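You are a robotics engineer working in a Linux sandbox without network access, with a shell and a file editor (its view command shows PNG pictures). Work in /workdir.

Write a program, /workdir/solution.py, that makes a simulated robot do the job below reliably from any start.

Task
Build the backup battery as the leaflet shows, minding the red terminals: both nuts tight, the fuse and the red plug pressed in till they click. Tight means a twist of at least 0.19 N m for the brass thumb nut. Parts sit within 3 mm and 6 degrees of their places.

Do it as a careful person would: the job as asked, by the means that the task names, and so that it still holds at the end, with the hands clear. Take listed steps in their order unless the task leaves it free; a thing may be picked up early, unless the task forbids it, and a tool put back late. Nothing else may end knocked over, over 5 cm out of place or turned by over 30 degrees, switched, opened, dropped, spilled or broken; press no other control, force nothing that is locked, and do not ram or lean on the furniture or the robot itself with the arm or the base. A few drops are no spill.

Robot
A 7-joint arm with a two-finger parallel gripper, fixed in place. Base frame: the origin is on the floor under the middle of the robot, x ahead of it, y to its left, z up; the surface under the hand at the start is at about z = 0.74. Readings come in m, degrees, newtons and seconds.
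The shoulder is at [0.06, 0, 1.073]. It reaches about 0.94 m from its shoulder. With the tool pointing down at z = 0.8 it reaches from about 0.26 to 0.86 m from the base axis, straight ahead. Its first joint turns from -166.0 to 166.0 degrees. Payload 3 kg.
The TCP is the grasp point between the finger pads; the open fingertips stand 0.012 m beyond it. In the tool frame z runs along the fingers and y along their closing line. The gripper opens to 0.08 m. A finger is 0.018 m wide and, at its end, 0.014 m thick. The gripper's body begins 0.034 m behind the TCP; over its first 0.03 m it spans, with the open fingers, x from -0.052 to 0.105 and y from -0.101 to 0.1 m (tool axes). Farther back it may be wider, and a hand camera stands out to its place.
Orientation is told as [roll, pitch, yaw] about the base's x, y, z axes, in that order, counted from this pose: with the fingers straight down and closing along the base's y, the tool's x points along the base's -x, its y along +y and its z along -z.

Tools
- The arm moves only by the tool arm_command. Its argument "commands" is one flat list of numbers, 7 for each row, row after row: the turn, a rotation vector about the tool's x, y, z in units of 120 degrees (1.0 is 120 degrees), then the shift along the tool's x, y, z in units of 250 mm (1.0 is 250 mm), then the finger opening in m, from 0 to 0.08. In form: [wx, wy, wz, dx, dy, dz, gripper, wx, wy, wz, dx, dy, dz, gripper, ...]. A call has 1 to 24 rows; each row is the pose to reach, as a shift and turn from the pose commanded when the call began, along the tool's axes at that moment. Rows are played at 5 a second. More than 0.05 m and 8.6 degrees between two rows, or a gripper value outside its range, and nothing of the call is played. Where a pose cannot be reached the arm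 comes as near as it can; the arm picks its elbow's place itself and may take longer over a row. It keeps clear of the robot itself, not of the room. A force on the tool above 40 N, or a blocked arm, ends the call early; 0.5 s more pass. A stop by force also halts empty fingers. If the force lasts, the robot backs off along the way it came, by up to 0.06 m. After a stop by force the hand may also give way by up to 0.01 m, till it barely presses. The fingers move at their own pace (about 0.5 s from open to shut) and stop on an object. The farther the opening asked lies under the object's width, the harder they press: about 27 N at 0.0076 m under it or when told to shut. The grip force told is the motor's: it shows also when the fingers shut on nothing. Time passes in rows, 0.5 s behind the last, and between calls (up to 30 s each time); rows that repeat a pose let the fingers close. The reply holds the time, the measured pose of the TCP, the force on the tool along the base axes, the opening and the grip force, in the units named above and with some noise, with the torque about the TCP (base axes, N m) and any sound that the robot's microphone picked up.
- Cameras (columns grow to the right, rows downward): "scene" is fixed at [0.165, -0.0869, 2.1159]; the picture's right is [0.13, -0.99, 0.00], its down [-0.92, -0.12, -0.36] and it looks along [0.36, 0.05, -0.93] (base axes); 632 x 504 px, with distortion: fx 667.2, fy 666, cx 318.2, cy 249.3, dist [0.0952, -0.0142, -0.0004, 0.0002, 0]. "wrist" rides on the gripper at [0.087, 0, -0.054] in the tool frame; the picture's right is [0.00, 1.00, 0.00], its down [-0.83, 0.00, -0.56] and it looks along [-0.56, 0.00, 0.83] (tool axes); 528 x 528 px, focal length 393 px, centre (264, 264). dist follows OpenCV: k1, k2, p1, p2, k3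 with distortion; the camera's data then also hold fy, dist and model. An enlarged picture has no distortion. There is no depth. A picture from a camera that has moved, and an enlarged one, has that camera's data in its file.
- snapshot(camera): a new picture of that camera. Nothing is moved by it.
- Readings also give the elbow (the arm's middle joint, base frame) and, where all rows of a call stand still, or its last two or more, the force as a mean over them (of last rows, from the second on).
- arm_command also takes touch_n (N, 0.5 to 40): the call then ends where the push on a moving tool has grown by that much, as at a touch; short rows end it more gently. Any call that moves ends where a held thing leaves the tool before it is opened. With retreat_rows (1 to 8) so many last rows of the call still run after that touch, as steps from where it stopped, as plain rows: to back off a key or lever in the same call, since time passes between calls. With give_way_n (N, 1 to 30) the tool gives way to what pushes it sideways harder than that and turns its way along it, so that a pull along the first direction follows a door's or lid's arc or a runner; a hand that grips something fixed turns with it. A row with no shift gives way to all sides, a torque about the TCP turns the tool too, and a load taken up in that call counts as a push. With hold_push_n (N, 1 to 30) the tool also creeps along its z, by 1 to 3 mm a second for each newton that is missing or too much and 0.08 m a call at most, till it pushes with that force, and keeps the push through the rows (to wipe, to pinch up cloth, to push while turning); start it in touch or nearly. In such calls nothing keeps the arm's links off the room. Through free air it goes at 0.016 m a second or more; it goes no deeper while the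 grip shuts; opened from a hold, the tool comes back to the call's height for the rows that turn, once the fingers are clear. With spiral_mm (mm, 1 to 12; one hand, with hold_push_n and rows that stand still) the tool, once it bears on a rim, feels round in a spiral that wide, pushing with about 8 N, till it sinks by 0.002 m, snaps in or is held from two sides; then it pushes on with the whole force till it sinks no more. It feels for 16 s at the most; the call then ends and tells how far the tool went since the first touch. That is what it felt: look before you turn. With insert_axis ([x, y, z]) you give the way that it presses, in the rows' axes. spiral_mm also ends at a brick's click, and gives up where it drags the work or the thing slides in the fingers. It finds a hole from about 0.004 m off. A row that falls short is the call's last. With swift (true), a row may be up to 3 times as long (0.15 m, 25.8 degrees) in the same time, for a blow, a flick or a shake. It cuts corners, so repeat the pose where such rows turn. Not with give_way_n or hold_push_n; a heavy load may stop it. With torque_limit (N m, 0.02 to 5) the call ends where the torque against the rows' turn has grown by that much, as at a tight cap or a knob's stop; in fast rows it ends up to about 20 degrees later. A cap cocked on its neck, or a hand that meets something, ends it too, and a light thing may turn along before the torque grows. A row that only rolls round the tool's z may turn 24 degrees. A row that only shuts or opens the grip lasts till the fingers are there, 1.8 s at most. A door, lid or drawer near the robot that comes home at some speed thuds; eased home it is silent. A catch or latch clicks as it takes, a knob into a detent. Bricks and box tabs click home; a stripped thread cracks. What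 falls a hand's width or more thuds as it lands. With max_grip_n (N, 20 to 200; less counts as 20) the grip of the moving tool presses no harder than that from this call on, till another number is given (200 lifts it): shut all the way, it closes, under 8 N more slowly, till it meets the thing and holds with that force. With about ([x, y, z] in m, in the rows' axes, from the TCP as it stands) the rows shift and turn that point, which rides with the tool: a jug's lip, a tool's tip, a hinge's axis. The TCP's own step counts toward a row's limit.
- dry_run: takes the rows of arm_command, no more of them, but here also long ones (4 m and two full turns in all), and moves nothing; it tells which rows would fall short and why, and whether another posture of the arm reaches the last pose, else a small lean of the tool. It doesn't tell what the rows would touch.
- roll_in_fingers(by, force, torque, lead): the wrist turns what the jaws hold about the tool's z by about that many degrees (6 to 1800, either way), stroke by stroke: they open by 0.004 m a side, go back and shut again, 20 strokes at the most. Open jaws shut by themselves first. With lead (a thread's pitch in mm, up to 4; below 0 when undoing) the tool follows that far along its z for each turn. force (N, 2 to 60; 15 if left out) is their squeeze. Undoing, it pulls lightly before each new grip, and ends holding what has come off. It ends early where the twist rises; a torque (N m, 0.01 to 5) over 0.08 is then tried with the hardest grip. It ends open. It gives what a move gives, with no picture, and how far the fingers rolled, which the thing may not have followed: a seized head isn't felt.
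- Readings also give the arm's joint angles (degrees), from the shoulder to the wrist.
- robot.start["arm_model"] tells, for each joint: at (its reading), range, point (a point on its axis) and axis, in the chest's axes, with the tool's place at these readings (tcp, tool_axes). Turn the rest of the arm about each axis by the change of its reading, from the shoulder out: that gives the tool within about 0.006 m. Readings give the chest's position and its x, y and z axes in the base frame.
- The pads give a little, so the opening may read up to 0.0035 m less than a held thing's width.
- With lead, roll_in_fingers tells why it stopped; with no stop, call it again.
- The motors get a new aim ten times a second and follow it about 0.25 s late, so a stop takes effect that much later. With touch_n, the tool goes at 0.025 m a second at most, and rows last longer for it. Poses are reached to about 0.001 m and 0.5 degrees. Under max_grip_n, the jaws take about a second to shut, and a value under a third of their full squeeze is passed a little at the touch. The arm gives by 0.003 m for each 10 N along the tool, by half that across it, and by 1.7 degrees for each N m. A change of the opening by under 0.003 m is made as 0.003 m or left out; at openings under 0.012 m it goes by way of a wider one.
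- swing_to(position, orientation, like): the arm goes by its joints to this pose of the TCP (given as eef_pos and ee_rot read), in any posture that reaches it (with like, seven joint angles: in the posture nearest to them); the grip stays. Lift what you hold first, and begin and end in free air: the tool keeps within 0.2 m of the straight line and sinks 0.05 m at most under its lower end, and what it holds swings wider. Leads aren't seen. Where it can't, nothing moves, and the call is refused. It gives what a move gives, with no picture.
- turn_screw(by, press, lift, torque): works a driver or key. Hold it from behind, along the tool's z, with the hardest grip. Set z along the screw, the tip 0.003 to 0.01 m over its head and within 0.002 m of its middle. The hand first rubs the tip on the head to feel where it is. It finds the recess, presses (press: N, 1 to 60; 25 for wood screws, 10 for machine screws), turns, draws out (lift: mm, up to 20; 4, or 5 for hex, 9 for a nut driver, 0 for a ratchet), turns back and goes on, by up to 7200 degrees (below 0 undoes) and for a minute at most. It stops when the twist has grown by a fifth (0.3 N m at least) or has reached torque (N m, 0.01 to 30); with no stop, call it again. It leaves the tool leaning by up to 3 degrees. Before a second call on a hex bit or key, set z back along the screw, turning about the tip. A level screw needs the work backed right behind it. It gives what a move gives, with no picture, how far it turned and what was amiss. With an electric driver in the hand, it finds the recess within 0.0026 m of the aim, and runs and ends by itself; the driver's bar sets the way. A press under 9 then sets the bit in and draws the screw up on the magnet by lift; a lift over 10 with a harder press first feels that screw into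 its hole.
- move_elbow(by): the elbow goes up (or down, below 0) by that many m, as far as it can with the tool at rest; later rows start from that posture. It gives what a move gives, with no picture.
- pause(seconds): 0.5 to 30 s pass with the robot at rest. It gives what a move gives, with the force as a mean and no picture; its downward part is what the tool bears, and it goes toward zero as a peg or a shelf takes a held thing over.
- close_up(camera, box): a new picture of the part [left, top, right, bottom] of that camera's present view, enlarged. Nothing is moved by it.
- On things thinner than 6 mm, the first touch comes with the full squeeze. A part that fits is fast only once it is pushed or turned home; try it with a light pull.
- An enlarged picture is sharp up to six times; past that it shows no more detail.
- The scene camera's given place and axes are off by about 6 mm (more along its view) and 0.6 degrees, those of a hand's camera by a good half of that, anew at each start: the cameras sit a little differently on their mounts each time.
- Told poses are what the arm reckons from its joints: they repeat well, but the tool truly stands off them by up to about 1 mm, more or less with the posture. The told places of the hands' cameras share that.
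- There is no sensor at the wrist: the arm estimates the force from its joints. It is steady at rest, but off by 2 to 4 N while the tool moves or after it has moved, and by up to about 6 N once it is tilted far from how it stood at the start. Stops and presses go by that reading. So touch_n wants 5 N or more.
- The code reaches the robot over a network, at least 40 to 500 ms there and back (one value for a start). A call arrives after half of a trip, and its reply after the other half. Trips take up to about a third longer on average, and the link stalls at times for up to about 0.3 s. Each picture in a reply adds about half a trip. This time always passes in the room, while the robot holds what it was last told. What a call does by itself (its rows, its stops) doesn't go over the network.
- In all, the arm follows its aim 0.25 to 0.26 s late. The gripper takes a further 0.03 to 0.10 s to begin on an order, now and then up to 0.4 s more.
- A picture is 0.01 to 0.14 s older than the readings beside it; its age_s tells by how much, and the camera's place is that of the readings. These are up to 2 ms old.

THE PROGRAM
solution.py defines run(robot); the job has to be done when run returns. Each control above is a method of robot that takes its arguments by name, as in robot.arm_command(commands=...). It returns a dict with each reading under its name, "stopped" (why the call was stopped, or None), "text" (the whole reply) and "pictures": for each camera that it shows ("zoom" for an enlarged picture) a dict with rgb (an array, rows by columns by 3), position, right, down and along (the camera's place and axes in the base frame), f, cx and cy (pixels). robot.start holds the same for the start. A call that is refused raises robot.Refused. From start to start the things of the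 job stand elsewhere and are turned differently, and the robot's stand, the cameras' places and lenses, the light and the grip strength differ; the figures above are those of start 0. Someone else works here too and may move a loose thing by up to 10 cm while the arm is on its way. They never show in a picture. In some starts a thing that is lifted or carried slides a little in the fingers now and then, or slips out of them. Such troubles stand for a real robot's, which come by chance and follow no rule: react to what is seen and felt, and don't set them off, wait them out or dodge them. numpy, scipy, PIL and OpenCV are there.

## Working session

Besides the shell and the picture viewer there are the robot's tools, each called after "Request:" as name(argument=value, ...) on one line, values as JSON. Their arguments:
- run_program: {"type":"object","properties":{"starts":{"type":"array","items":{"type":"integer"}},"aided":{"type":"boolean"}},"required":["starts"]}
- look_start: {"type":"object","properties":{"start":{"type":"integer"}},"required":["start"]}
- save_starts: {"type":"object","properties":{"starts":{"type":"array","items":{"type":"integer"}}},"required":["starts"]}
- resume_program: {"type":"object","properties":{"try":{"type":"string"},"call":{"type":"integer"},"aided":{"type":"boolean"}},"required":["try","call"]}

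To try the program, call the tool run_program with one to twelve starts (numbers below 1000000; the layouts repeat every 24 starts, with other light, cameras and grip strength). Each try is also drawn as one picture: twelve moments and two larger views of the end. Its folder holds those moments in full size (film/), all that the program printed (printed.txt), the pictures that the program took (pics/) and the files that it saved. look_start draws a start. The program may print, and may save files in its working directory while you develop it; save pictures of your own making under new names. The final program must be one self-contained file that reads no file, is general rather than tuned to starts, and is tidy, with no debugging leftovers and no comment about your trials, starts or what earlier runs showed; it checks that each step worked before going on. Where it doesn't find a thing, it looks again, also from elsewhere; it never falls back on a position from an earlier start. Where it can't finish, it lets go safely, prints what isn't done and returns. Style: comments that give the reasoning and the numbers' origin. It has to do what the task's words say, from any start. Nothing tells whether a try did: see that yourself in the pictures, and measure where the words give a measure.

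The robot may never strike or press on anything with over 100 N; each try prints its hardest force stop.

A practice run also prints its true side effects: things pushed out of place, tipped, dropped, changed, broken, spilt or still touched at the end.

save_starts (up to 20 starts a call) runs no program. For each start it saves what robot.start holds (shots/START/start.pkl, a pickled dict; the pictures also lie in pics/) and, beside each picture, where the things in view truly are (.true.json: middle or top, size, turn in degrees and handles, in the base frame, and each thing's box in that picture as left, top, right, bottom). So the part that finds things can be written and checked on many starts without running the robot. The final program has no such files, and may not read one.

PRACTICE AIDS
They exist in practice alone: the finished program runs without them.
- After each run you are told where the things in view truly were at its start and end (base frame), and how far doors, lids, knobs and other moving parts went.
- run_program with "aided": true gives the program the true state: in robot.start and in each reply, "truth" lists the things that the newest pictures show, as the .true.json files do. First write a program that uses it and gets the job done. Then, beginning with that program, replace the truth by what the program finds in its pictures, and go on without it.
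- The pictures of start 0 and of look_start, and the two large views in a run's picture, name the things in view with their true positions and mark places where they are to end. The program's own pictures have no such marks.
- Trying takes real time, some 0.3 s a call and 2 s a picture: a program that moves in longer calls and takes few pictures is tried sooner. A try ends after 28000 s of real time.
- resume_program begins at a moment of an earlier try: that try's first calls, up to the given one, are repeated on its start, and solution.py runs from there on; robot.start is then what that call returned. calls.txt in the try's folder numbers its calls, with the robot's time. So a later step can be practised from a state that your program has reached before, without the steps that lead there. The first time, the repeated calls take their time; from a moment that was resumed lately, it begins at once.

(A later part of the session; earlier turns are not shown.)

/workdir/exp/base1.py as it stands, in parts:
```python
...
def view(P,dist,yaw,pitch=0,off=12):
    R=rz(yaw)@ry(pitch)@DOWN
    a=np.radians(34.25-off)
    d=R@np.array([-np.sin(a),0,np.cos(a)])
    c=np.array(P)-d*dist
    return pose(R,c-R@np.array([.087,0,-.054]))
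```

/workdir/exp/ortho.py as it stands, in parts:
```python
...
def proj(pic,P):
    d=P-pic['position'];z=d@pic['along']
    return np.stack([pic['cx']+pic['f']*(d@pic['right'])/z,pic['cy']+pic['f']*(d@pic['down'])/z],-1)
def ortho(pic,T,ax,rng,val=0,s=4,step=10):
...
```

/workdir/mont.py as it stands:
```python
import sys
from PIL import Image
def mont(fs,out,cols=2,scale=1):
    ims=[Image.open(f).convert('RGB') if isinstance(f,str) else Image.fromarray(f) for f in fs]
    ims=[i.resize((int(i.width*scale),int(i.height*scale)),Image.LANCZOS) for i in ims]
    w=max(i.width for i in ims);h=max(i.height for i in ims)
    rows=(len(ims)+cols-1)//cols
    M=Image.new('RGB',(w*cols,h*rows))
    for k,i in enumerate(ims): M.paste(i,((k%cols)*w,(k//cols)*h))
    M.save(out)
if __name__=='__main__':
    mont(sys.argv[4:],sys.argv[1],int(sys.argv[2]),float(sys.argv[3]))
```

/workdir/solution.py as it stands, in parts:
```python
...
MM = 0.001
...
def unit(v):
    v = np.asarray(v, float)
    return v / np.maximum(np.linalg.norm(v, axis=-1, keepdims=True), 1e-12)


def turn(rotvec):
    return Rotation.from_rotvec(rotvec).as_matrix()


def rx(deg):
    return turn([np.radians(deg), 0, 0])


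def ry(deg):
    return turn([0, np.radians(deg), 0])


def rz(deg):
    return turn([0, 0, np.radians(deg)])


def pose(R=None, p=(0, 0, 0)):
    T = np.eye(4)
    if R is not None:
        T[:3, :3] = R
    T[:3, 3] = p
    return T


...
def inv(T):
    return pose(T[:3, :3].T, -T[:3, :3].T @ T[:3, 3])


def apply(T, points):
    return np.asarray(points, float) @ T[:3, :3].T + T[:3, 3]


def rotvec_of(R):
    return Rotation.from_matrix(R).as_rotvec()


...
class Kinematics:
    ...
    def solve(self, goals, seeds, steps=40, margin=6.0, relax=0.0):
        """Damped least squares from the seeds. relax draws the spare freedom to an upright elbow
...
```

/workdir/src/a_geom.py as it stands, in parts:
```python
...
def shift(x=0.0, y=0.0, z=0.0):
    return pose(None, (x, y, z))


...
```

View /workdir/tmp/a.png

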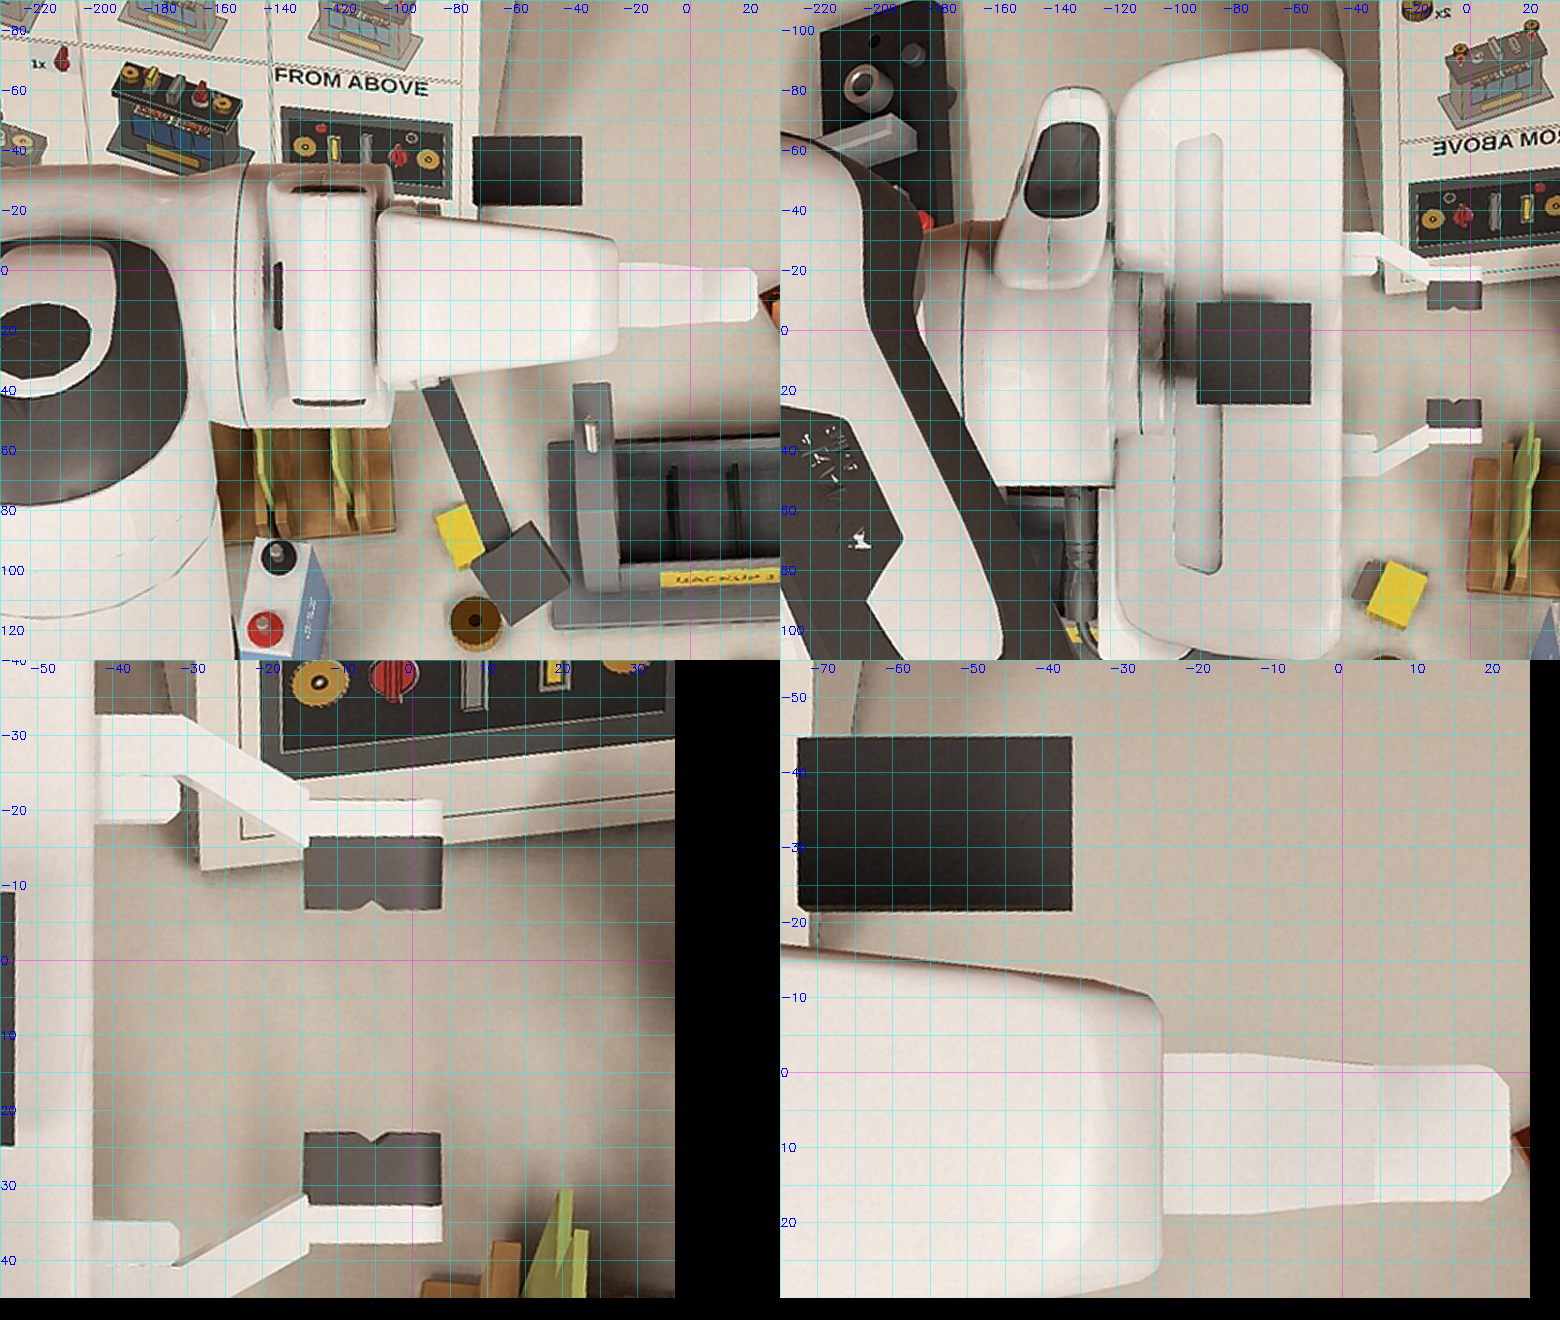

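```bash
cd /workdir
cat > src/c_shape.py <<'E'

# ---------------------------------------------------------------- shapes

class Solid:
    """A convex piece: rings of corners (mm, anticlockwise) stacked along z."""

    def __init__(self, rings, colour):
        rings = np.array(rings, float) * MM
        levels, k = rings.shape[:2]
        self.colour, self.corners = colour, rings.reshape(-1, 3)
        at = np.arange(levels * k).reshape(levels, k)
        self.faces = [[at[l, i], at[l, (i + 1) % k], at[l + 1, (i + 1) % k], at[l + 1, i]]
                      for l in range(levels - 1) for i in range(k)] + [list(at[0, ::-1]), list(at[-1])]
        polygons = [self.corners[f] for f in self.faces]
        self.normals = unit([np.cross(p, np.roll(p, -1, 0)).sum(0) for p in polygons])
        self.offsets = np.array([n @ p[0] for n, p in zip(self.normals, polygons)])
        owner = {(a, b): n for n, f in enumerate(self.faces) for a, b in zip(f, f[1:] + f[:1])}
        self.edges = np.array([(a, b, n, owner[b, a]) for (a, b), n in owner.items() if a < b])


def rectangle(x0, x1, y0, y1, z):
    return [(x0, y0, z), (x1, y0, z), (x1, y1, z), (x0, y1, z)]


def circle(x, y, r, z):
    a = np.linspace(0, 2 * np.pi, 24, endpoint=False)
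    r = r * 1.006  # a 24-gon this much wider has the circle's mean radius
    return np.stack([x + r * np.cos(a), y + r * np.sin(a), np.full(24, float(z))], 1)


def chamfered(z0, z1, foot, top):
    """(height, inset) of the rings of a piece with chamfers at its foot and top."""
    return [(z0, foot)] * bool(foot) + [(z0 + foot, 0), (z1 - top, 0)] + [(z1, top)] * bool(top)


def block(colour, x, y, width, depth, z0, z1, foot=0, top=0):
    return Solid([rectangle(x - width / 2 + c, x + width / 2 - c, y - depth / 2 + c, y + depth / 2 - c, z)
                  for z, c in chamfered(z0, z1, foot, top)], colour)


def peg(colour, x, y, diameter, z0, z1, foot=0, top=0):
    return Solid([circle(x, y, diameter / 2 - c, z) for z, c in chamfered(z0, z1, foot, top)], colour)


def hole(x, y, diameter, z, facing=1):
    return circle(x, y, diameter / 2, z), (0, 0, facing)


def slot(x, y, width, depth, z):
    return rectangle(x - width / 2, x + width / 2, y - depth / 2, y + depth / 2, z), (0, 0, 1)


class Shape:
    """A rigid thing: convex solids, and the rims of holes drawn on their faces."""

    def __init__(self, solids, rims=()):
        self.solids = solids
        self.normals = np.concatenate([s.normals for s in solids])
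        self.offsets = np.concatenate([s.offsets for s in solids])
        self.first = np.cumsum([0] + [len(s.normals) for s in solids[:-1]])
        self.colours = np.array([s.colour for s in solids])
        self.corners = np.concatenate([s.corners for s in solids])
        low, high = self.corners.min(0), self.corners.max(0)
        self.centre, self.size = (low + high) / 2, high - low
        self.radius = float(np.linalg.norm(self.corners - self.centre, axis=1).max())
        ends = [s.corners[s.edges[:, :2]] for s in solids]
        sides = [s.normals[s.edges[:, 2:]] for s in solids]
        self.n_solid_edges = sum(len(e) for e in ends)
        for ring, normal in rims:
            ring = np.array(ring, float) * MM
            ends.append(np.stack([ring, np.roll(ring, -1, 0)], 1))
            sides.append(np.tile(np.array(normal, float), (len(ring), 2, 1)))
        self.ends, self.sides = np.concatenate(ends), np.concatenate(sides)
        self.creased = (self.sides[:, 0] * self.sides[:, 1]).sum(1) < 0.93  # over 21 degrees
        self.creased[self.n_solid_edges:] = True
        self.patches = None

    def cast(self, origins, rays):
        """Where each ray first enters the shape (inf if never), with the solid and the face."""
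        toward = rays @ self.normals.T
        toward = np.where(np.abs(toward) < 1e-12, 1e-12, toward)
        t = (self.offsets - np.atleast_2d(origins) @ self.normals.T) / toward
        entries = np.where(toward < 0, t, -np.inf)
        enter = np.maximum.reduceat(entries, self.first, axis=1)
        leave = np.minimum.reduceat(np.where(toward > 0, t, np.inf), self.first, axis=1)
        enter = np.where((enter < leave) & (leave > 0), enter, np.inf)
        depth = enter.min(1)
        return depth, enter.argmin(1), (entries == depth[:, None]).argmax(1)

    def visible_edges(self, eye, spacing):
        """Points, about spacing apart, on the edges that show from the eye: their edges' numbers
        and their shares of the way along."""
        facing = ((eye - self.ends[:, :1]) * self.sides).sum(2) > 0
        live = np.nonzero(np.where(self.creased, facing.any(1), facing[:, 0] != facing[:, 1]))[0]
        along = self.ends[live, 1] - self.ends[live, 0]
        length = np.linalg.norm(np.cross(along, unit(self.ends[live, 0] - eye)), axis=1)
        total = np.cumsum(length)
        marks = np.arange(spacing / 2, total[-1], spacing)
        k = np.searchsorted(total, marks)
        edge, share = live[k], 1 - (total[k] - marks) / length[k]
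        points = self.edge_points(edge, share)
        # Rays just to each side tell whether the edge is hidden, or a mere seam in one face.
        rays, distance = unit(points - eye), np.linalg.norm(points - eye, axis=1)
        aside = unit(np.cross(along[k], rays)) * 0.1 * MM
        (d1, s1, f1), (d2, s2, f2) = (self.cast(eye, unit(points + a - eye)) for a in (aside, -aside))
        seam = (np.isfinite(d1 + d2) & (self.colours[s1] == self.colours[s2]) & (edge < self.n_solid_edges)
                & ((self.normals[f1] * self.normals[f2]).sum(1) > 0.999) & (np.maximum(d1, d2) < distance + MM))
        keep = (np.minimum(d1, d2) > distance - 1.2 * MM) & ~seam
        return edge[keep], share[keep]

    def edge_points(self, edge, share):
        return self.ends[edge, 0] + (self.ends[edge, 1] - self.ends[edge, 0]) * share[:, None]

E
cat > exp/dims.py <<'E'
# parametric models for dimension fitting
P0=dict(
frame=dict(W=190,D=100,t=6,xi=64,xo=86,d=66,H=133,sx=75,sd=6,top=163,wi=58,wh=45,rp=32,rt=2.5,rh=14,lw=76,l0=16,l1=34,sc=1),
cell=dict(w=27,d=56,h=83,cw=26,cd=55,ch=86,cc=1,y=18,dd=17,dh=90,pd=6,ph=101,pc=1),
divider=dict(t=2.6,d=55,h=80,tw=15,H=100),
link=dict(L=45,w=14,t=3,hx=15.5,hd=8,kx=14,ky=14,H=26,c=1.5),
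nut=dict(D=24.8,z0=3,H=17,hd=6.4),
fuse=dict(t=9,w=29,z0=10,H=32,c=1,bt=3,bw=22,bc=.8),
plug=dict(pd=11,pc=1.5,z0=12,fd=20,z1=16,t=10,w=30,H=38,c=1.5),
lid=dict(L=172,D=70,t=12,hx=75,hd=7,kt=10,kw=40,kh=40,kc=2,fx=-36,fy=0,fw=13,fd=34,fh=22,sw=4,sd=23,px=36,py=0,pD=20,ph=24,pd=12.5,rx=48,ry=25,rd=12,rh=18,lx=48,ly=19,ld=16,lz=-26),
)
def build(name,p):
    class O: pass
    o=O();o.__dict__.update(p)
    if name=='frame':
        S=[block('grey',0,0,o.W,o.D,0,o.t)]
        for s in(-1,1):
            S+=[block('grey',s*(o.xi+o.xo)/2,0,o.xo-o.xi,o.d,o.t,o.H),peg('steel',s*o.sx,0,o.sd,o.H,o.top,top=o.sc),block('grey',0,s*(o.d+o.wi)/4,2*o.xi,(o.d-o.wi)/2,o.t,o.wh)]
        S+=[block('grey',k*o.rp,0,o.rt,o.wi,o.t,o.rh) for k in(-1,0,1)]
        S+=[block('yellow',0,-o.d/2,o.lw,.1,o.l0,o.l1)]
        return Shape(S)
    if name=='cell':
        S=[block('blue',0,0,o.w,o.d,0,o.h),block('white',0,0,o.cw,o.cd,o.h,o.ch,top=o.cc)]
        for s,c in((1,'red'),(-1,'black')): S+=[peg(c,0,s*o.y,o.dd,o.ch,o.dh),peg('steel',0,s*o.y,o.pd,o.dh,o.ph,top=o.pc)]
        return Shape(S)
    if name=='divider': return Shape([block('green',0,0,o.t,o.d,0,o.h),block('green',0,0,o.t,o.tw,o.h,o.H)])
    if name=='link': return Shape([block('copper',0,0,o.L,o.w,0,o.t),block('orange',0,0,o.kx,o.ky,o.t,o.H,top=o.c)],[hole(s*o.hx,0,o.hd,o.t) for s in(-1,1)])
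    if name=='nut': return Shape([peg('brass',0,0,o.D,o.z0,o.H)],[hole(0,0,o.hd,o.H)])
    if name=='fuse': return Shape([block('yellow',0,0,o.t,o.w,o.z0,o.H,top=o.c),block('steel',0,0,o.bt,o.bw,0,o.z0,foot=o.bc)])
    if name=='plug': return Shape([peg('red',0,0,o.pd,0,o.z0,foot=o.pc),peg('red',0,0,o.fd,o.z0,o.z1),block('red',0,0,o.t,o.w,o.z1,o.H,foot=o.c,top=o.c)])
    if name=='lid':
        S=[block('black',0,0,o.L,o.D,0,o.t),block('silver',0,0,o.kt,o.kw,o.t,o.kh,top=o.kc),block('silver',o.fx,o.fy,o.fw,o.fd,o.t,o.fh),peg('steel',o.px,o.py,o.pD,o.t,o.ph)]
        for s,c in((-1,'red'),(1,'black')): S+=[peg(c,s*o.rx,o.ry,o.rd,o.t,o.rh),peg(c,s*o.lx,o.ly,o.ld,o.lz,0)]
        return Shape(S,[hole(s*o.hx,0,o.hd,o.t) for s in(-1,1)]+[slot(o.fx,o.fy,o.sw,o.sd,o.fh),hole(o.px,o.py,o.pd,o.ph)])
E
cat > src/d_view.py <<'E'

# ---------------------------------------------------------------- pictures and edge fitting

def nudge(x):
    """The pose for a small turn x[:3] (rad) and shift x[3:] (m)."""
    return pose(turn(x[:3]), x[3:6])


class View:
    """One picture with its camera. mount is the camera's true pose in the axes of its told one."""

    def __init__(self, picture, mount):
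        self.rgb = picture["rgb"]
        self.height, self.width = self.rgb.shape[:2]
        axes = np.array([picture["right"], picture["down"], picture["along"]], float).T
        self.told = pose(Rotation.from_matrix(axes).as_matrix(), picture["position"])
        self.mount = mount
        self.f = np.array([picture["f"], picture.get("fy", picture["f"])], float)
        self.middle = np.array([picture["cx"], picture["cy"]], float)
        self.bend = np.array(picture.get("dist", [0, 0])[:2], float)
        self.smooth = None

    @property
    def camera(self):
        return self.told @ self.mount

    @property
    def eye(self):
        return self.camera[:3, 3]

    def pixels(self, local):
        """Points in the camera's axes -> pixels; a pixel's middle is at its number + 0.5."""
        xy = local[..., :2] / np.maximum(local[..., 2:], 1e-3)
        if self.bend.any():
            r2 = np.minimum((xy ** 2).sum(-1, keepdims=True), 1.5)
            xy = xy * (1 + self.bend[0] * r2 + self.bend[1] * r2 ** 2)
        return xy * self.f + self.middle

    def project(self, points):
        return self.pixels(apply(inv(self.camera), points))

    def rays(self, uv):
        seen = (np.asarray(uv, float) - self.middle) / self.f
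        xy = seen
        for _ in range(4):
            r2 = (xy ** 2).sum(-1, keepdims=True)
            xy = seen / (1 + self.bend[0] * r2 + self.bend[1] * r2 ** 2)
        return unit(np.concatenate([xy, np.ones_like(xy[..., :1])], -1) @ self.camera[:3, :3].T)

    def inside(self, uv, border=0.0):
        return ((uv >= border) & (uv < (self.width - border, self.height - border))).all(-1)

    def steps(self, uv, normal, reach, count=4):
        """The strongest colour steps on short lines through uv: their offsets (px) and strengths."""
        if self.smooth is None:
            # The root evens out the contrast between dark and bright parts.
            self.smooth = cv2.GaussianBlur(np.sqrt((self.rgb.astype(np.float32) + 4) / 255), (0, 0), 0.8)
        offsets = np.arange(-reach - 2, reach + 3.0)
        line = uv[:, None] + offsets[:, None] * normal[:, None] - 0.5
        profile = 0
        for aside in (-2, 0, 2):
            at = (line + aside * normal[:, None, ::-1] * (1, -1)).astype(np.float32)
            profile = profile + cv2.remap(self.smooth, at[..., 0], at[..., 1], cv2.INTER_LINEAR,
                                          borderMode=cv2.BORDER_REPLICATE) / 3
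        slope = np.linalg.norm(profile[:, 2:] - profile[:, :-2], axis=2)
        before, here, after = slope[:, :-2], slope[:, 1:-1], slope[:, 2:]
        peak = np.where((here > before) & (here >= after), here, 0)
        place = offsets[2:-2] + 0.5 * (before - after) / np.minimum(before - 2 * here + after, -1e-6)
        best = np.argsort(-peak, axis=1)[:, :count]
        return np.take_along_axis(place, best, 1), np.take_along_axis(peak, best, 1)


class Outline:
    """The edges of a shape that one view should show, and the steps found across them."""

    FAINT = 0.02  # a step this small is about three times the pictures' grain

    def __init__(self, shape, T, view, reach, others=(), count=350):
        self.view = view
        eye = apply(inv(T), view.eye)
        self.scale = np.linalg.norm(eye - shape.centre) / view.f[0]  # m per pixel
        self.edge, self.share = shape.visible_edges(eye, max(3 * self.scale, 20 * shape.radius / count))
        self.points = shape.edge_points(self.edge, self.share)
        world = apply(T, self.points)
        uv = view.project(world)
        keep = view.inside(uv, 4) & ~hidden(world, view.eye, others)
        self.edge, self.share, self.points, self.uv = (a[keep] for a in (self.edge, self.share, self.points, uv))
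        self.found, self.strength, self.normal = np.zeros((0, 4)), np.zeros((0, 4)), np.zeros((0, 2))
        if keep.any():
            along = unit(shape.ends[self.edge, 1] - shape.ends[self.edge, 0])
            tangent = unit(view.project(apply(T, self.points + along * 0.1 * MM)) - self.uv)
            self.normal = tangent[:, ::-1] * (1, -1)
            self.found, strength = view.steps(self.uv, self.normal, int(np.clip(reach / self.scale, 3, 60)))
            strength = np.where(strength > 0.15 * strength[:, :1], strength, 0)
            self.strength = strength ** 2 / (strength ** 2 + (2 * self.FAINT) ** 2) * (strength > self.FAINT)

    def moved(self, local):
        """How far (m) the edges have gone along their lines, for points in the camera's axes."""
        return ((self.view.pixels(local) - self.uv) * self.normal).sum(1) * self.scale

    def match(self, moved, spread):
        """The way (m) from each edge to its likeliest step, and the belief in that."""
        spread = max(spread, 0.7 * self.scale)
        way = self.found * self.scale - moved[:, None]
        belief = self.strength / (1 + (way / spread) ** 2 / 2) ** 2
        best = belief.argmax(1)[:, None]
        return np.take_along_axis(way, best, 1)[:, 0], np.take_along_axis(belief, best, 1)[:, 0]


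def hidden(points, eye, others):
    """Which points lie behind one of the others, given as (shape, pose)."""
    result = np.zeros(len(points), bool)
    rays, distance = unit(points - eye), np.linalg.norm(points - eye, axis=1)
    for shape, T in others:
        middle = apply(T, shape.centre) - eye
        near = (np.linalg.norm(np.cross(rays, middle), axis=1) < shape.radius) & ~result
        if near.any():
            depth = shape.cast(apply(inv(T), eye), rays[near] @ T[:3, :3])[0]
            result[near] = depth < distance[near] - MM
    return result

E
cat > exp/fitdims.py <<'E'
for f in 'a_geom c_shape d_view'.split(): exec(open(f'/workdir/src/{f}.py').read())
exec(open('/workdir/exp/dims.py').read())
import pickle,sys,os,copy
sys.path.insert(0,'/workdir')
from mont import mont
MOUNT=np.eye(4)
def draw(view,items,others=(),crop=None):
    im=view.rgb.copy()
    for sh,T in items:
        o=Outline(sh,T,view,.001,others,count=2500)
        for u in o.uv: 
            im[int(u[1]),int(u[0])]=(0,255,0) if sh.colours[0]!='green' else (255,0,255)
    return im
def bundle(objs,P,free,spreads,cam=True,verbose=True):
    """objs: dicts name,T,views,flat ; free: {name:[params]}"""
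    keys=[(n,k) for n in free for k in free[n]]
    for sp in spreads:
        sh={n:build(n,P[n]) for n in set(o['name'] for o in objs)}
        dsh={}
        for n,k in keys:
            p=dict(P[n]);p[k]+=.05;dsh[n,k]=build(n,p)
        N=6+6*len(objs)+len(keys);H=np.zeros((N,N));b=np.zeros(N);stats=[]
        for i,o in enumerate(objs):
            S=sh[o['name']];T=o['T'];ws=[];rs=[]
            others=[(sh[q['name']],q['T']) for q in objs if q is not o and q.get('world',0)==o.get('world',0) and not q.get('ghost')]
            for v in o['views']:
                ol=Outline(S,T,v,3*sp*MM,others,count=700)
                if not len(ol.uv): continue
                C=inv(v.camera);loc=apply(C@T,ol.points)
                r,w=ol.match(np.zeros(len(loc)),sp*MM)
                J=np.zeros((len(r),N))
                for j in range(6):
                    e=np.zeros(6);e[j]=1e-5
                    J[:,j]=ol.moved(apply(inv(nudge(e)),loc))/1e-5
                    J[:,6+6*i+j]=ol.moved(apply(C@T@nudge(e),ol.points))/1e-5
                for j,(n,k) in enumerate(keys):
                    if n==o['name']: J[:,6+6*len(objs)+j]=ol.moved(apply(C@T,dsh[n,k].edge_points(ol.edge,ol.share)))/.05e-3
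                H+=J.T@(J*w[:,None]);b+=J.T@(w*r);ws.append(w);rs.append(r)
            ws=np.concatenate(ws);rs=np.concatenate(rs);stats.append(f"{o['name']}:{ws.mean():.2f}/{np.sqrt((ws*rs**2).sum()/ws.sum())*1e3:.2f}")
        d=np.r_[[1e-3]*3,[.1]*3,np.tile([1e-4]*3+[.1]*3,len(objs)),[2.]*len(keys)]
        if not cam: d[:6]=1e9
        for i,o in enumerate(objs):
            if o.get('flat'): d[6+6*i:8+6*i]=1e6
            if o.get('flat')==2: d[11+6*i]=1e9
            if o['name']=='nut': d[8+6*i]=1e6
            if o.get('fixed'): d[6+6*i:12+6*i]=1e9
        x=np.linalg.solve(H+np.diag(d),b)
        MOUNT[:]=MOUNT@nudge(x[:6])
        for i,o in enumerate(objs): o['T']=o['T']@nudge(x[6+6*i:12+6*i])
        for j,(n,k) in enumerate(keys): P[n][k]+=x[6+6*len(objs)+j]*1e3
    if verbose:
        print(' '.join(stats));print('mount',np.degrees(rotvec_of(MOUNT[:3,:3])).round(2),(MOUNT[:3,3]*1e3).round(2))
        for n in free: print(n,' '.join(f'{k}={v:.2f}' for k,v in P[n].items()))
def at(name,P,c,R): 
    return pose(R,np.array(c)-R@build(name,P[name]).centre)
E
cat > tmp/t.py <<'E'
exec(open('exp/fitdims.py').read())
V=pickle.load(open('tmp/views0.pkl','rb'))+pickle.load(open('tmp/views1.pkl','rb'))
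vs=lambda n,ks=None:[View(v['pic'],MOUNT) for v in V if v['name']==n and (ks is None or v['k'] in ks)]
P=copy.deepcopy(P0)
objs=[dict(name='frame',T=at('frame',P,[.643,-.114,.8215],rz(-88)),views=vs('frame'),flat=2),
dict(name='cell',T=at('cell',P,[.581,.108,.7905],rz(83)),views=vs('cell'),flat=2),
dict(name='link',T=at('link',P,[.48,-.413,.753],rz(-170)),views=vs('link'),flat=2),
dict(name='nut',T=at('nut',P,[.59,.016,.750],rz(0)),views=vs('nut',[0,1,2,4,5,6]),flat=2),
dict(name='fuse',T=at('fuse',P,[.641,.019,.7445],rz(-65+180)@ry(90)),views=vs('fuse',[0,1,4,5])),
dict(name='plug',T=at('plug',P,[.461,-.355,.749],rz(105)@ry(108)),views=vs('plug')),
dict(name='lid',T=at('lid',P,[.878,-.243,.764],rz(-4)@rx(28)),views=vs('lid')),
dict(name='divider',T=at('divider',P,[.676,.084,.796],rz(-85)),views=vs('rack',[4,5,7])),
]
bundle(objs[:4],P,{},[4,4,3,3,2,2,1.5,1.5,1,1])
pickle.dump((P,MOUNT,[o['T'] for o in objs]),open('tmp/fit0.pkl','wb'))
mont([draw(v,[(build(o['name'],P[o['name']]),o['T'])]) for o in objs for v in o['views'][1:2]],'tmp/a.png',4,.9)
E
python3 tmp/t.py
```

```text
frame:0.45/0.66 cell:0.70/0.46 link:0.87/0.23 nut:0.89/0.27
mount [-0.26  0.21  0.15] [-2.24  0.34  1.7 ]
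```

View /workdir/tmp/a.png

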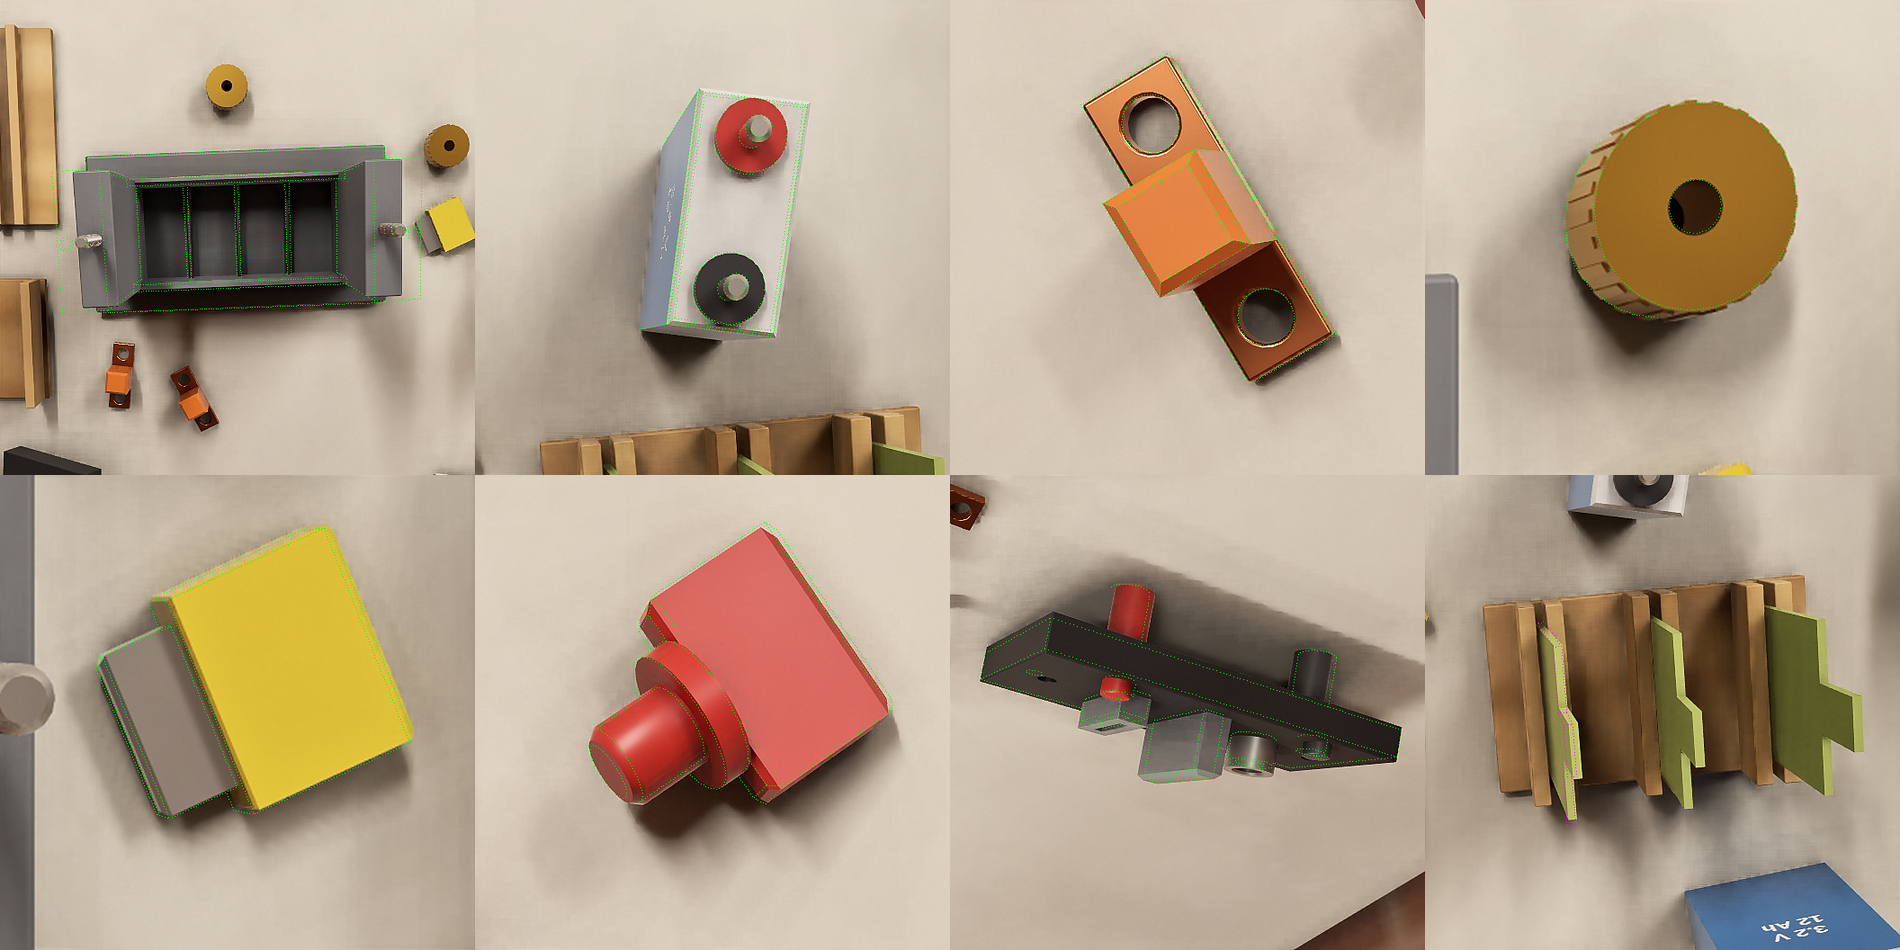

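```bash
cd /workdir; cat > tmp/t2.py <<'E'
src=open('tmp/t.py').read().split("bundle(objs[:4]")[0]
exec(src)
P['frame'].update(xi=62,xo=78,sx=70);P['lid'].update(hx=70)
bundle(objs[:4],P,{},[4,3,2,1.5,1],verbose=False)
bundle(objs,P,{},[3,2,2,1.5,1],verbose=False)
free={n:[k for k in P[n]] for n in P}
free['nut'].remove('H');free['lid'].remove('t')
bundle(objs,P,free,[2,2,2,1.5,1.5,1,1,.7,.7],verbose=False)
free['nut'].append('H');free['lid'].append('t')
bundle(objs,P,free,[.5,.5,.4,.3,.3,.2,.2])
for o in objs: print(o['name'],apply(o['T'],build(o['name'],P[o['name']]).centre).round(4),Rotation.from_matrix(o['T'][:3,:3]).as_euler('xyz',degrees=True).round(1))
pickle.dump((P,MOUNT,[o['T'] for o in objs]),open('tmp/fit0.pkl','wb'))
mont([draw(o['views'][k],[(build(o['name'],P[o['name']]),o['T'])]) for o,k in [(objs[0],0),(objs[0],1),(objs[0],2),(objs[6],0),(objs[6],1),(objs[6],4)]],'tmp/a.png',3,1.2)
E
python3 tmp/t2.py 2>&1 | grep -v Warn
```

```text
frame:0.55/0.20 cell:0.49/0.13 link:0.70/0.10 nut:0.66/0.12 fuse:0.61/0.11 plug:0.59/0.12 lid:0.60/0.15 divider:0.56/0.12
mount [-0.25  0.24  0.2 ] [-2.43  0.26  2.56]
frame W=189.37 D=99.50 t=8.22 xi=59.97 xo=77.57 d=64.58 H=128.22 sx=68.70 sd=5.75 top=162.37 wi=57.26 wh=41.90 rp=30.62 rt=1.69 rh=21.19 lw=80.55 l0=12.09 l1=35.73 sc=1.00
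cell w=26.80 d=56.10 h=83.37 cw=27.46 cd=54.42 ch=86.55 cc=-0.02 y=17.97 dd=16.79 dh=90.41 pd=6.01 ph=100.46 pc=1.03
divider t=2.64 d=54.92 h=82.35 tw=16.03 H=107.36
link L=44.50 w=13.80 t=3.31 hx=15.41 hd=7.98 kx=14.04 ky=14.03 H=25.46 c=1.52
nut D=25.07 z0=3.69 H=16.66 hd=6.65
fuse t=8.82 w=29.03 z0=10.33 H=31.98 c=0.09 bt=2.74 bw=22.11 bc=0.91
plug pd=11.80 pc=1.14 z0=12.02 fd=19.94 z1=15.86 t=7.09 w=30.02 H=37.60 c=1.29
lid L=171.88 D=69.90 t=14.64 hx=68.78 hd=7.64 kt=8.26 kw=49.35 kh=41.05 kc=0.01 fx=-35.86 fy=0.10 fw=13.78 fd=35.87 fh=26.57 sw=4.20 sd=23.28 px=36.13 py=0.07 pD=22.03 ph=28.65 pd=12.10 rx=49.97 ry=26.10 rd=11.79 rh=20.35 lx=45.61 ly=18.20 ld=15.92 lz=-25.32
frame [ 0.6429 -0.1137  0.8212] [  0.    0.  -87.7]
cell [0.5811 0.108  0.7902] [ 0.  -0.  82.8]
link [ 0.4799 -0.4125  0.7527] [   0.     0.  -170.5]
nut [0.5906 0.0169 0.7502] [ 0. -0.  0.]
fuse [0.6408 0.0192 0.7439] [170.5  88.3 -74.5]
plug [ 0.4611 -0.355   0.7481] [-180.    71.9  -74.8]
lid [ 0.8776 -0.2427  0.7641] [28.3 -0.1 -4.5]
divider [0.676  0.0841 0.7916] [  0.2  -1.3 -84.9]
```

View /workdir/tmp/a.png

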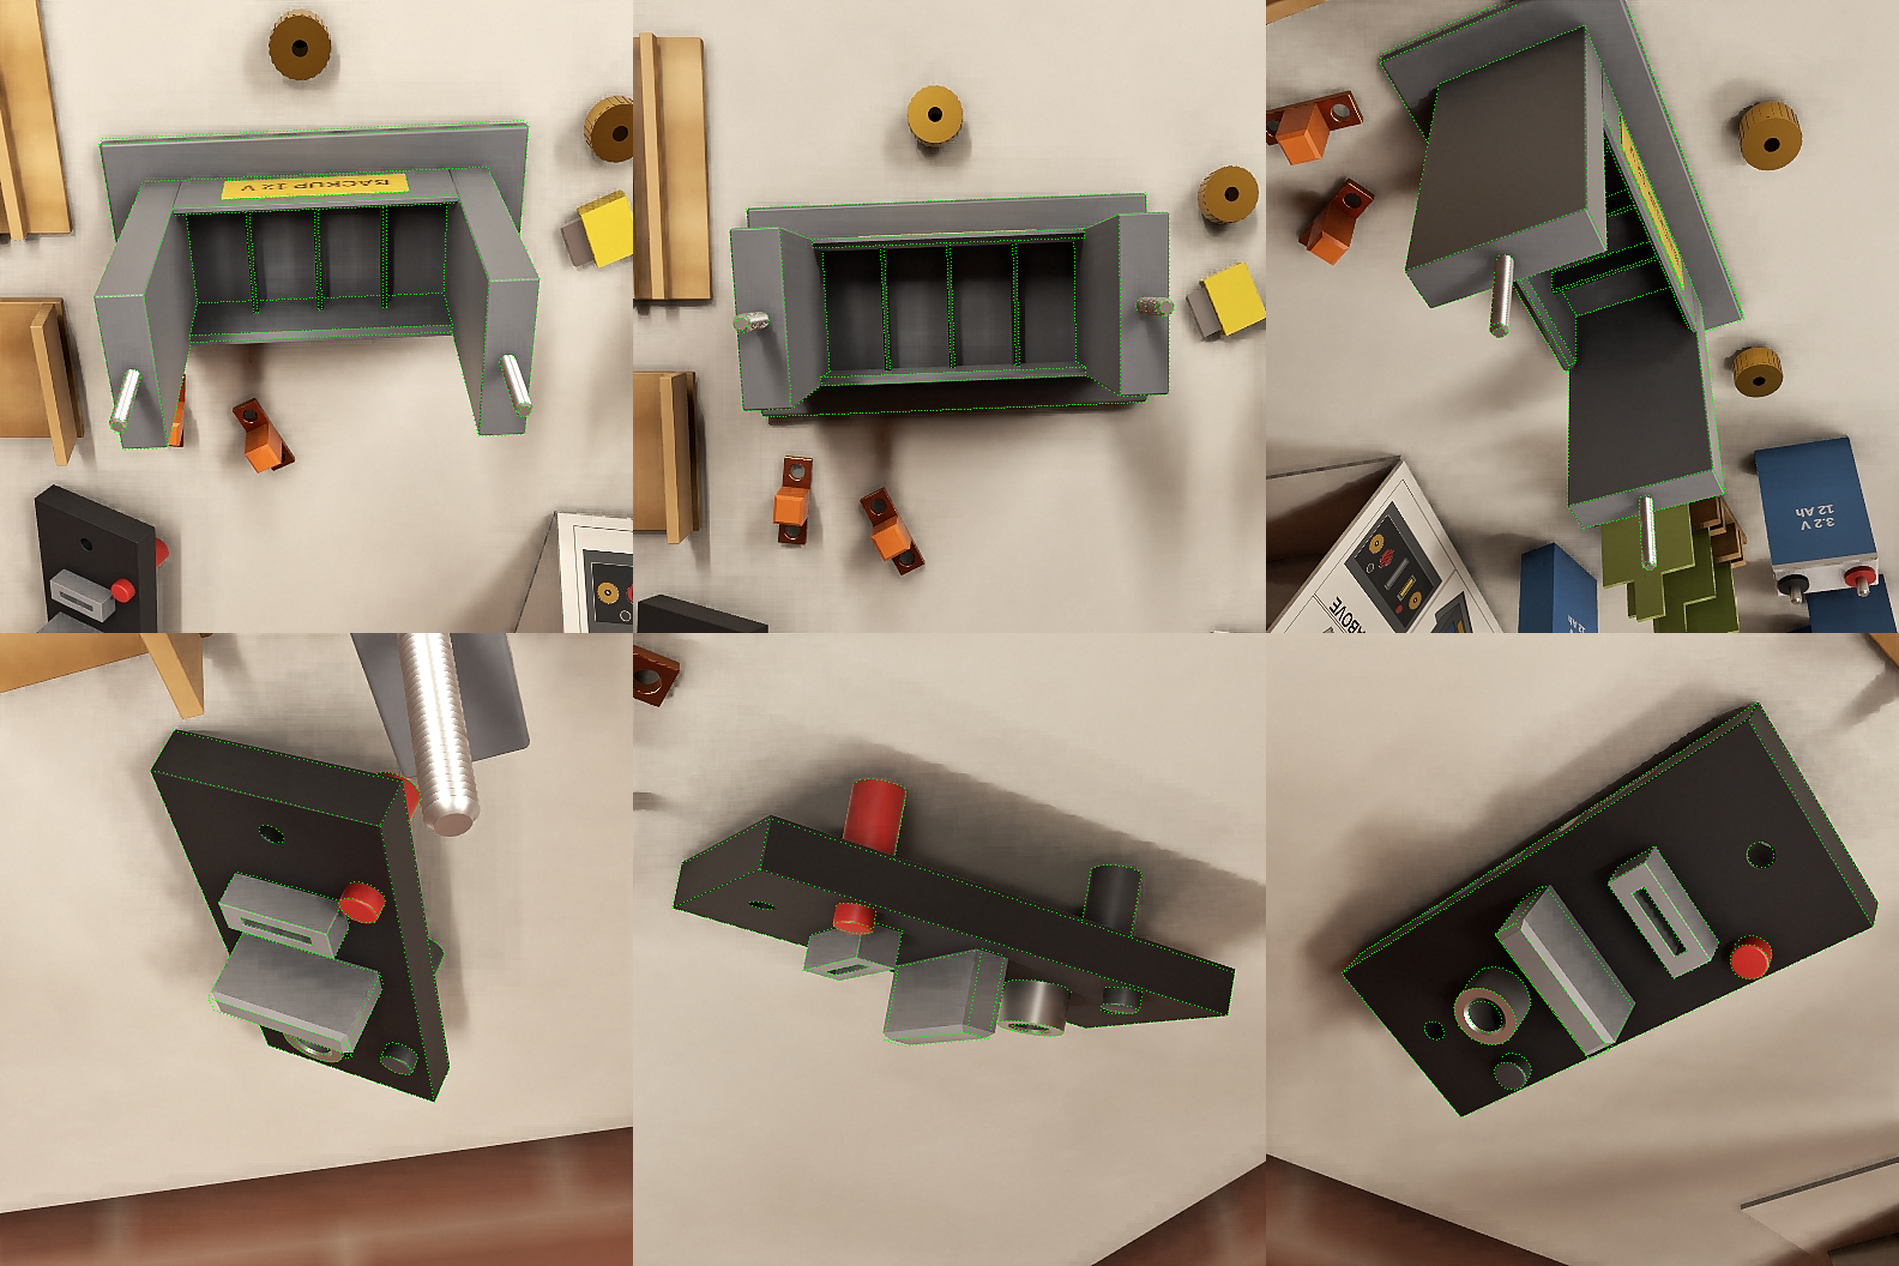

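```bash
cd /workdir; cat > tmp/t3.py <<'E'
src=open('tmp/t.py').read().split("bundle(objs[:4]")[0]
exec(src)
P,M,Ts=pickle.load(open('tmp/fit0.pkl','rb'));MOUNT[:]=M
for o,T in zip(objs,Ts): o['T']=T
P['plug'].update(t=9,c=1.5,H=38);P['fuse'].update(c=1);P['cell'].update(cc=1,cw=27,cd=56,ch=87);P['lid'].update(kc=2,kw=48,kt=10,kh=41);P['divider'].update(h=77.5,H=100);objs[7]['T']=objs[7]['T']@shift(z=.0055)
P['divider'].update(h=82.35-7.36);objs[7]['T']=Ts[7]@shift(z=.00736)
free={n:[k for k in P[n]] for n in P};free['divider'].remove('H')
bundle(objs,P,{'plug':['t']},[1,1,.7,.5],verbose=False)
bundle(objs,P,free,[.4,.3,.3,.2,.2,.15,.15])
pickle.dump((P,MOUNT,[o['T'] for o in objs]),open('tmp/fit1.pkl','wb'))
ims=[draw(o['views'][k],[(build(o['name'],P[o['name']]),o['T'])]) for o,k in [(objs[5],0),(objs[5],3),(objs[4],2),(objs[1],0)]]
ims+=[v.rgb for v in vs('block',[9,10,12])+vs('rail',[9,11,12])+vs('stand',[22,23])]
mont(ims,'tmp/a.png',4,.9)
E
python3 tmp/t3.py 2>&1 | grep -v Warn
```

```text
frame:0.55/0.20 cell:0.53/0.11 link:0.61/0.09 nut:0.57/0.10 fuse:0.57/0.08 plug:0.53/0.09 lid:0.74/0.12 divider:0.53/0.12
mount [-0.26  0.24  0.21] [-2.43  0.2   2.69]
frame W=189.31 D=99.49 t=8.26 xi=59.95 xo=77.55 d=64.55 H=128.19 sx=68.68 sd=5.76 top=162.31 wi=57.24 wh=41.90 rp=30.56 rt=1.86 rh=21.68 lw=80.60 l0=12.11 l1=35.73 sc=1.00
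cell w=26.90 d=56.04 h=83.41 cw=27.07 cd=55.83 ch=87.42 cc=1.02 y=17.94 dd=16.87 dh=90.38 pd=6.04 ph=100.41 pc=1.03
divider t=2.63 d=54.93 h=74.97 tw=16.05 H=100.00
link L=44.49 w=13.80 t=3.29 hx=15.40 hd=7.99 kx=14.03 ky=14.03 H=25.44 c=1.52
nut D=25.05 z0=3.65 H=16.64 hd=6.65
fuse t=8.93 w=28.99 z0=10.41 H=32.10 c=0.97 bt=2.71 bw=22.07 bc=0.90
plug pd=11.82 pc=1.14 z0=12.02 fd=19.93 z1=15.76 t=7.10 w=30.01 H=37.57 c=1.37
lid L=171.49 D=69.72 t=15.77 hx=68.88 hd=7.68 kt=12.04 kw=48.06 kh=41.90 kc=2.01 fx=-36.00 fy=0.07 fw=13.88 fd=35.84 fh=27.61 sw=4.22 sd=23.26 px=35.96 py=0.04 pD=22.02 ph=29.78 pd=11.76 rx=50.02 ry=26.06 rd=11.84 rh=21.37 lx=45.63 ly=18.04 ld=16.08 lz=-24.24
```

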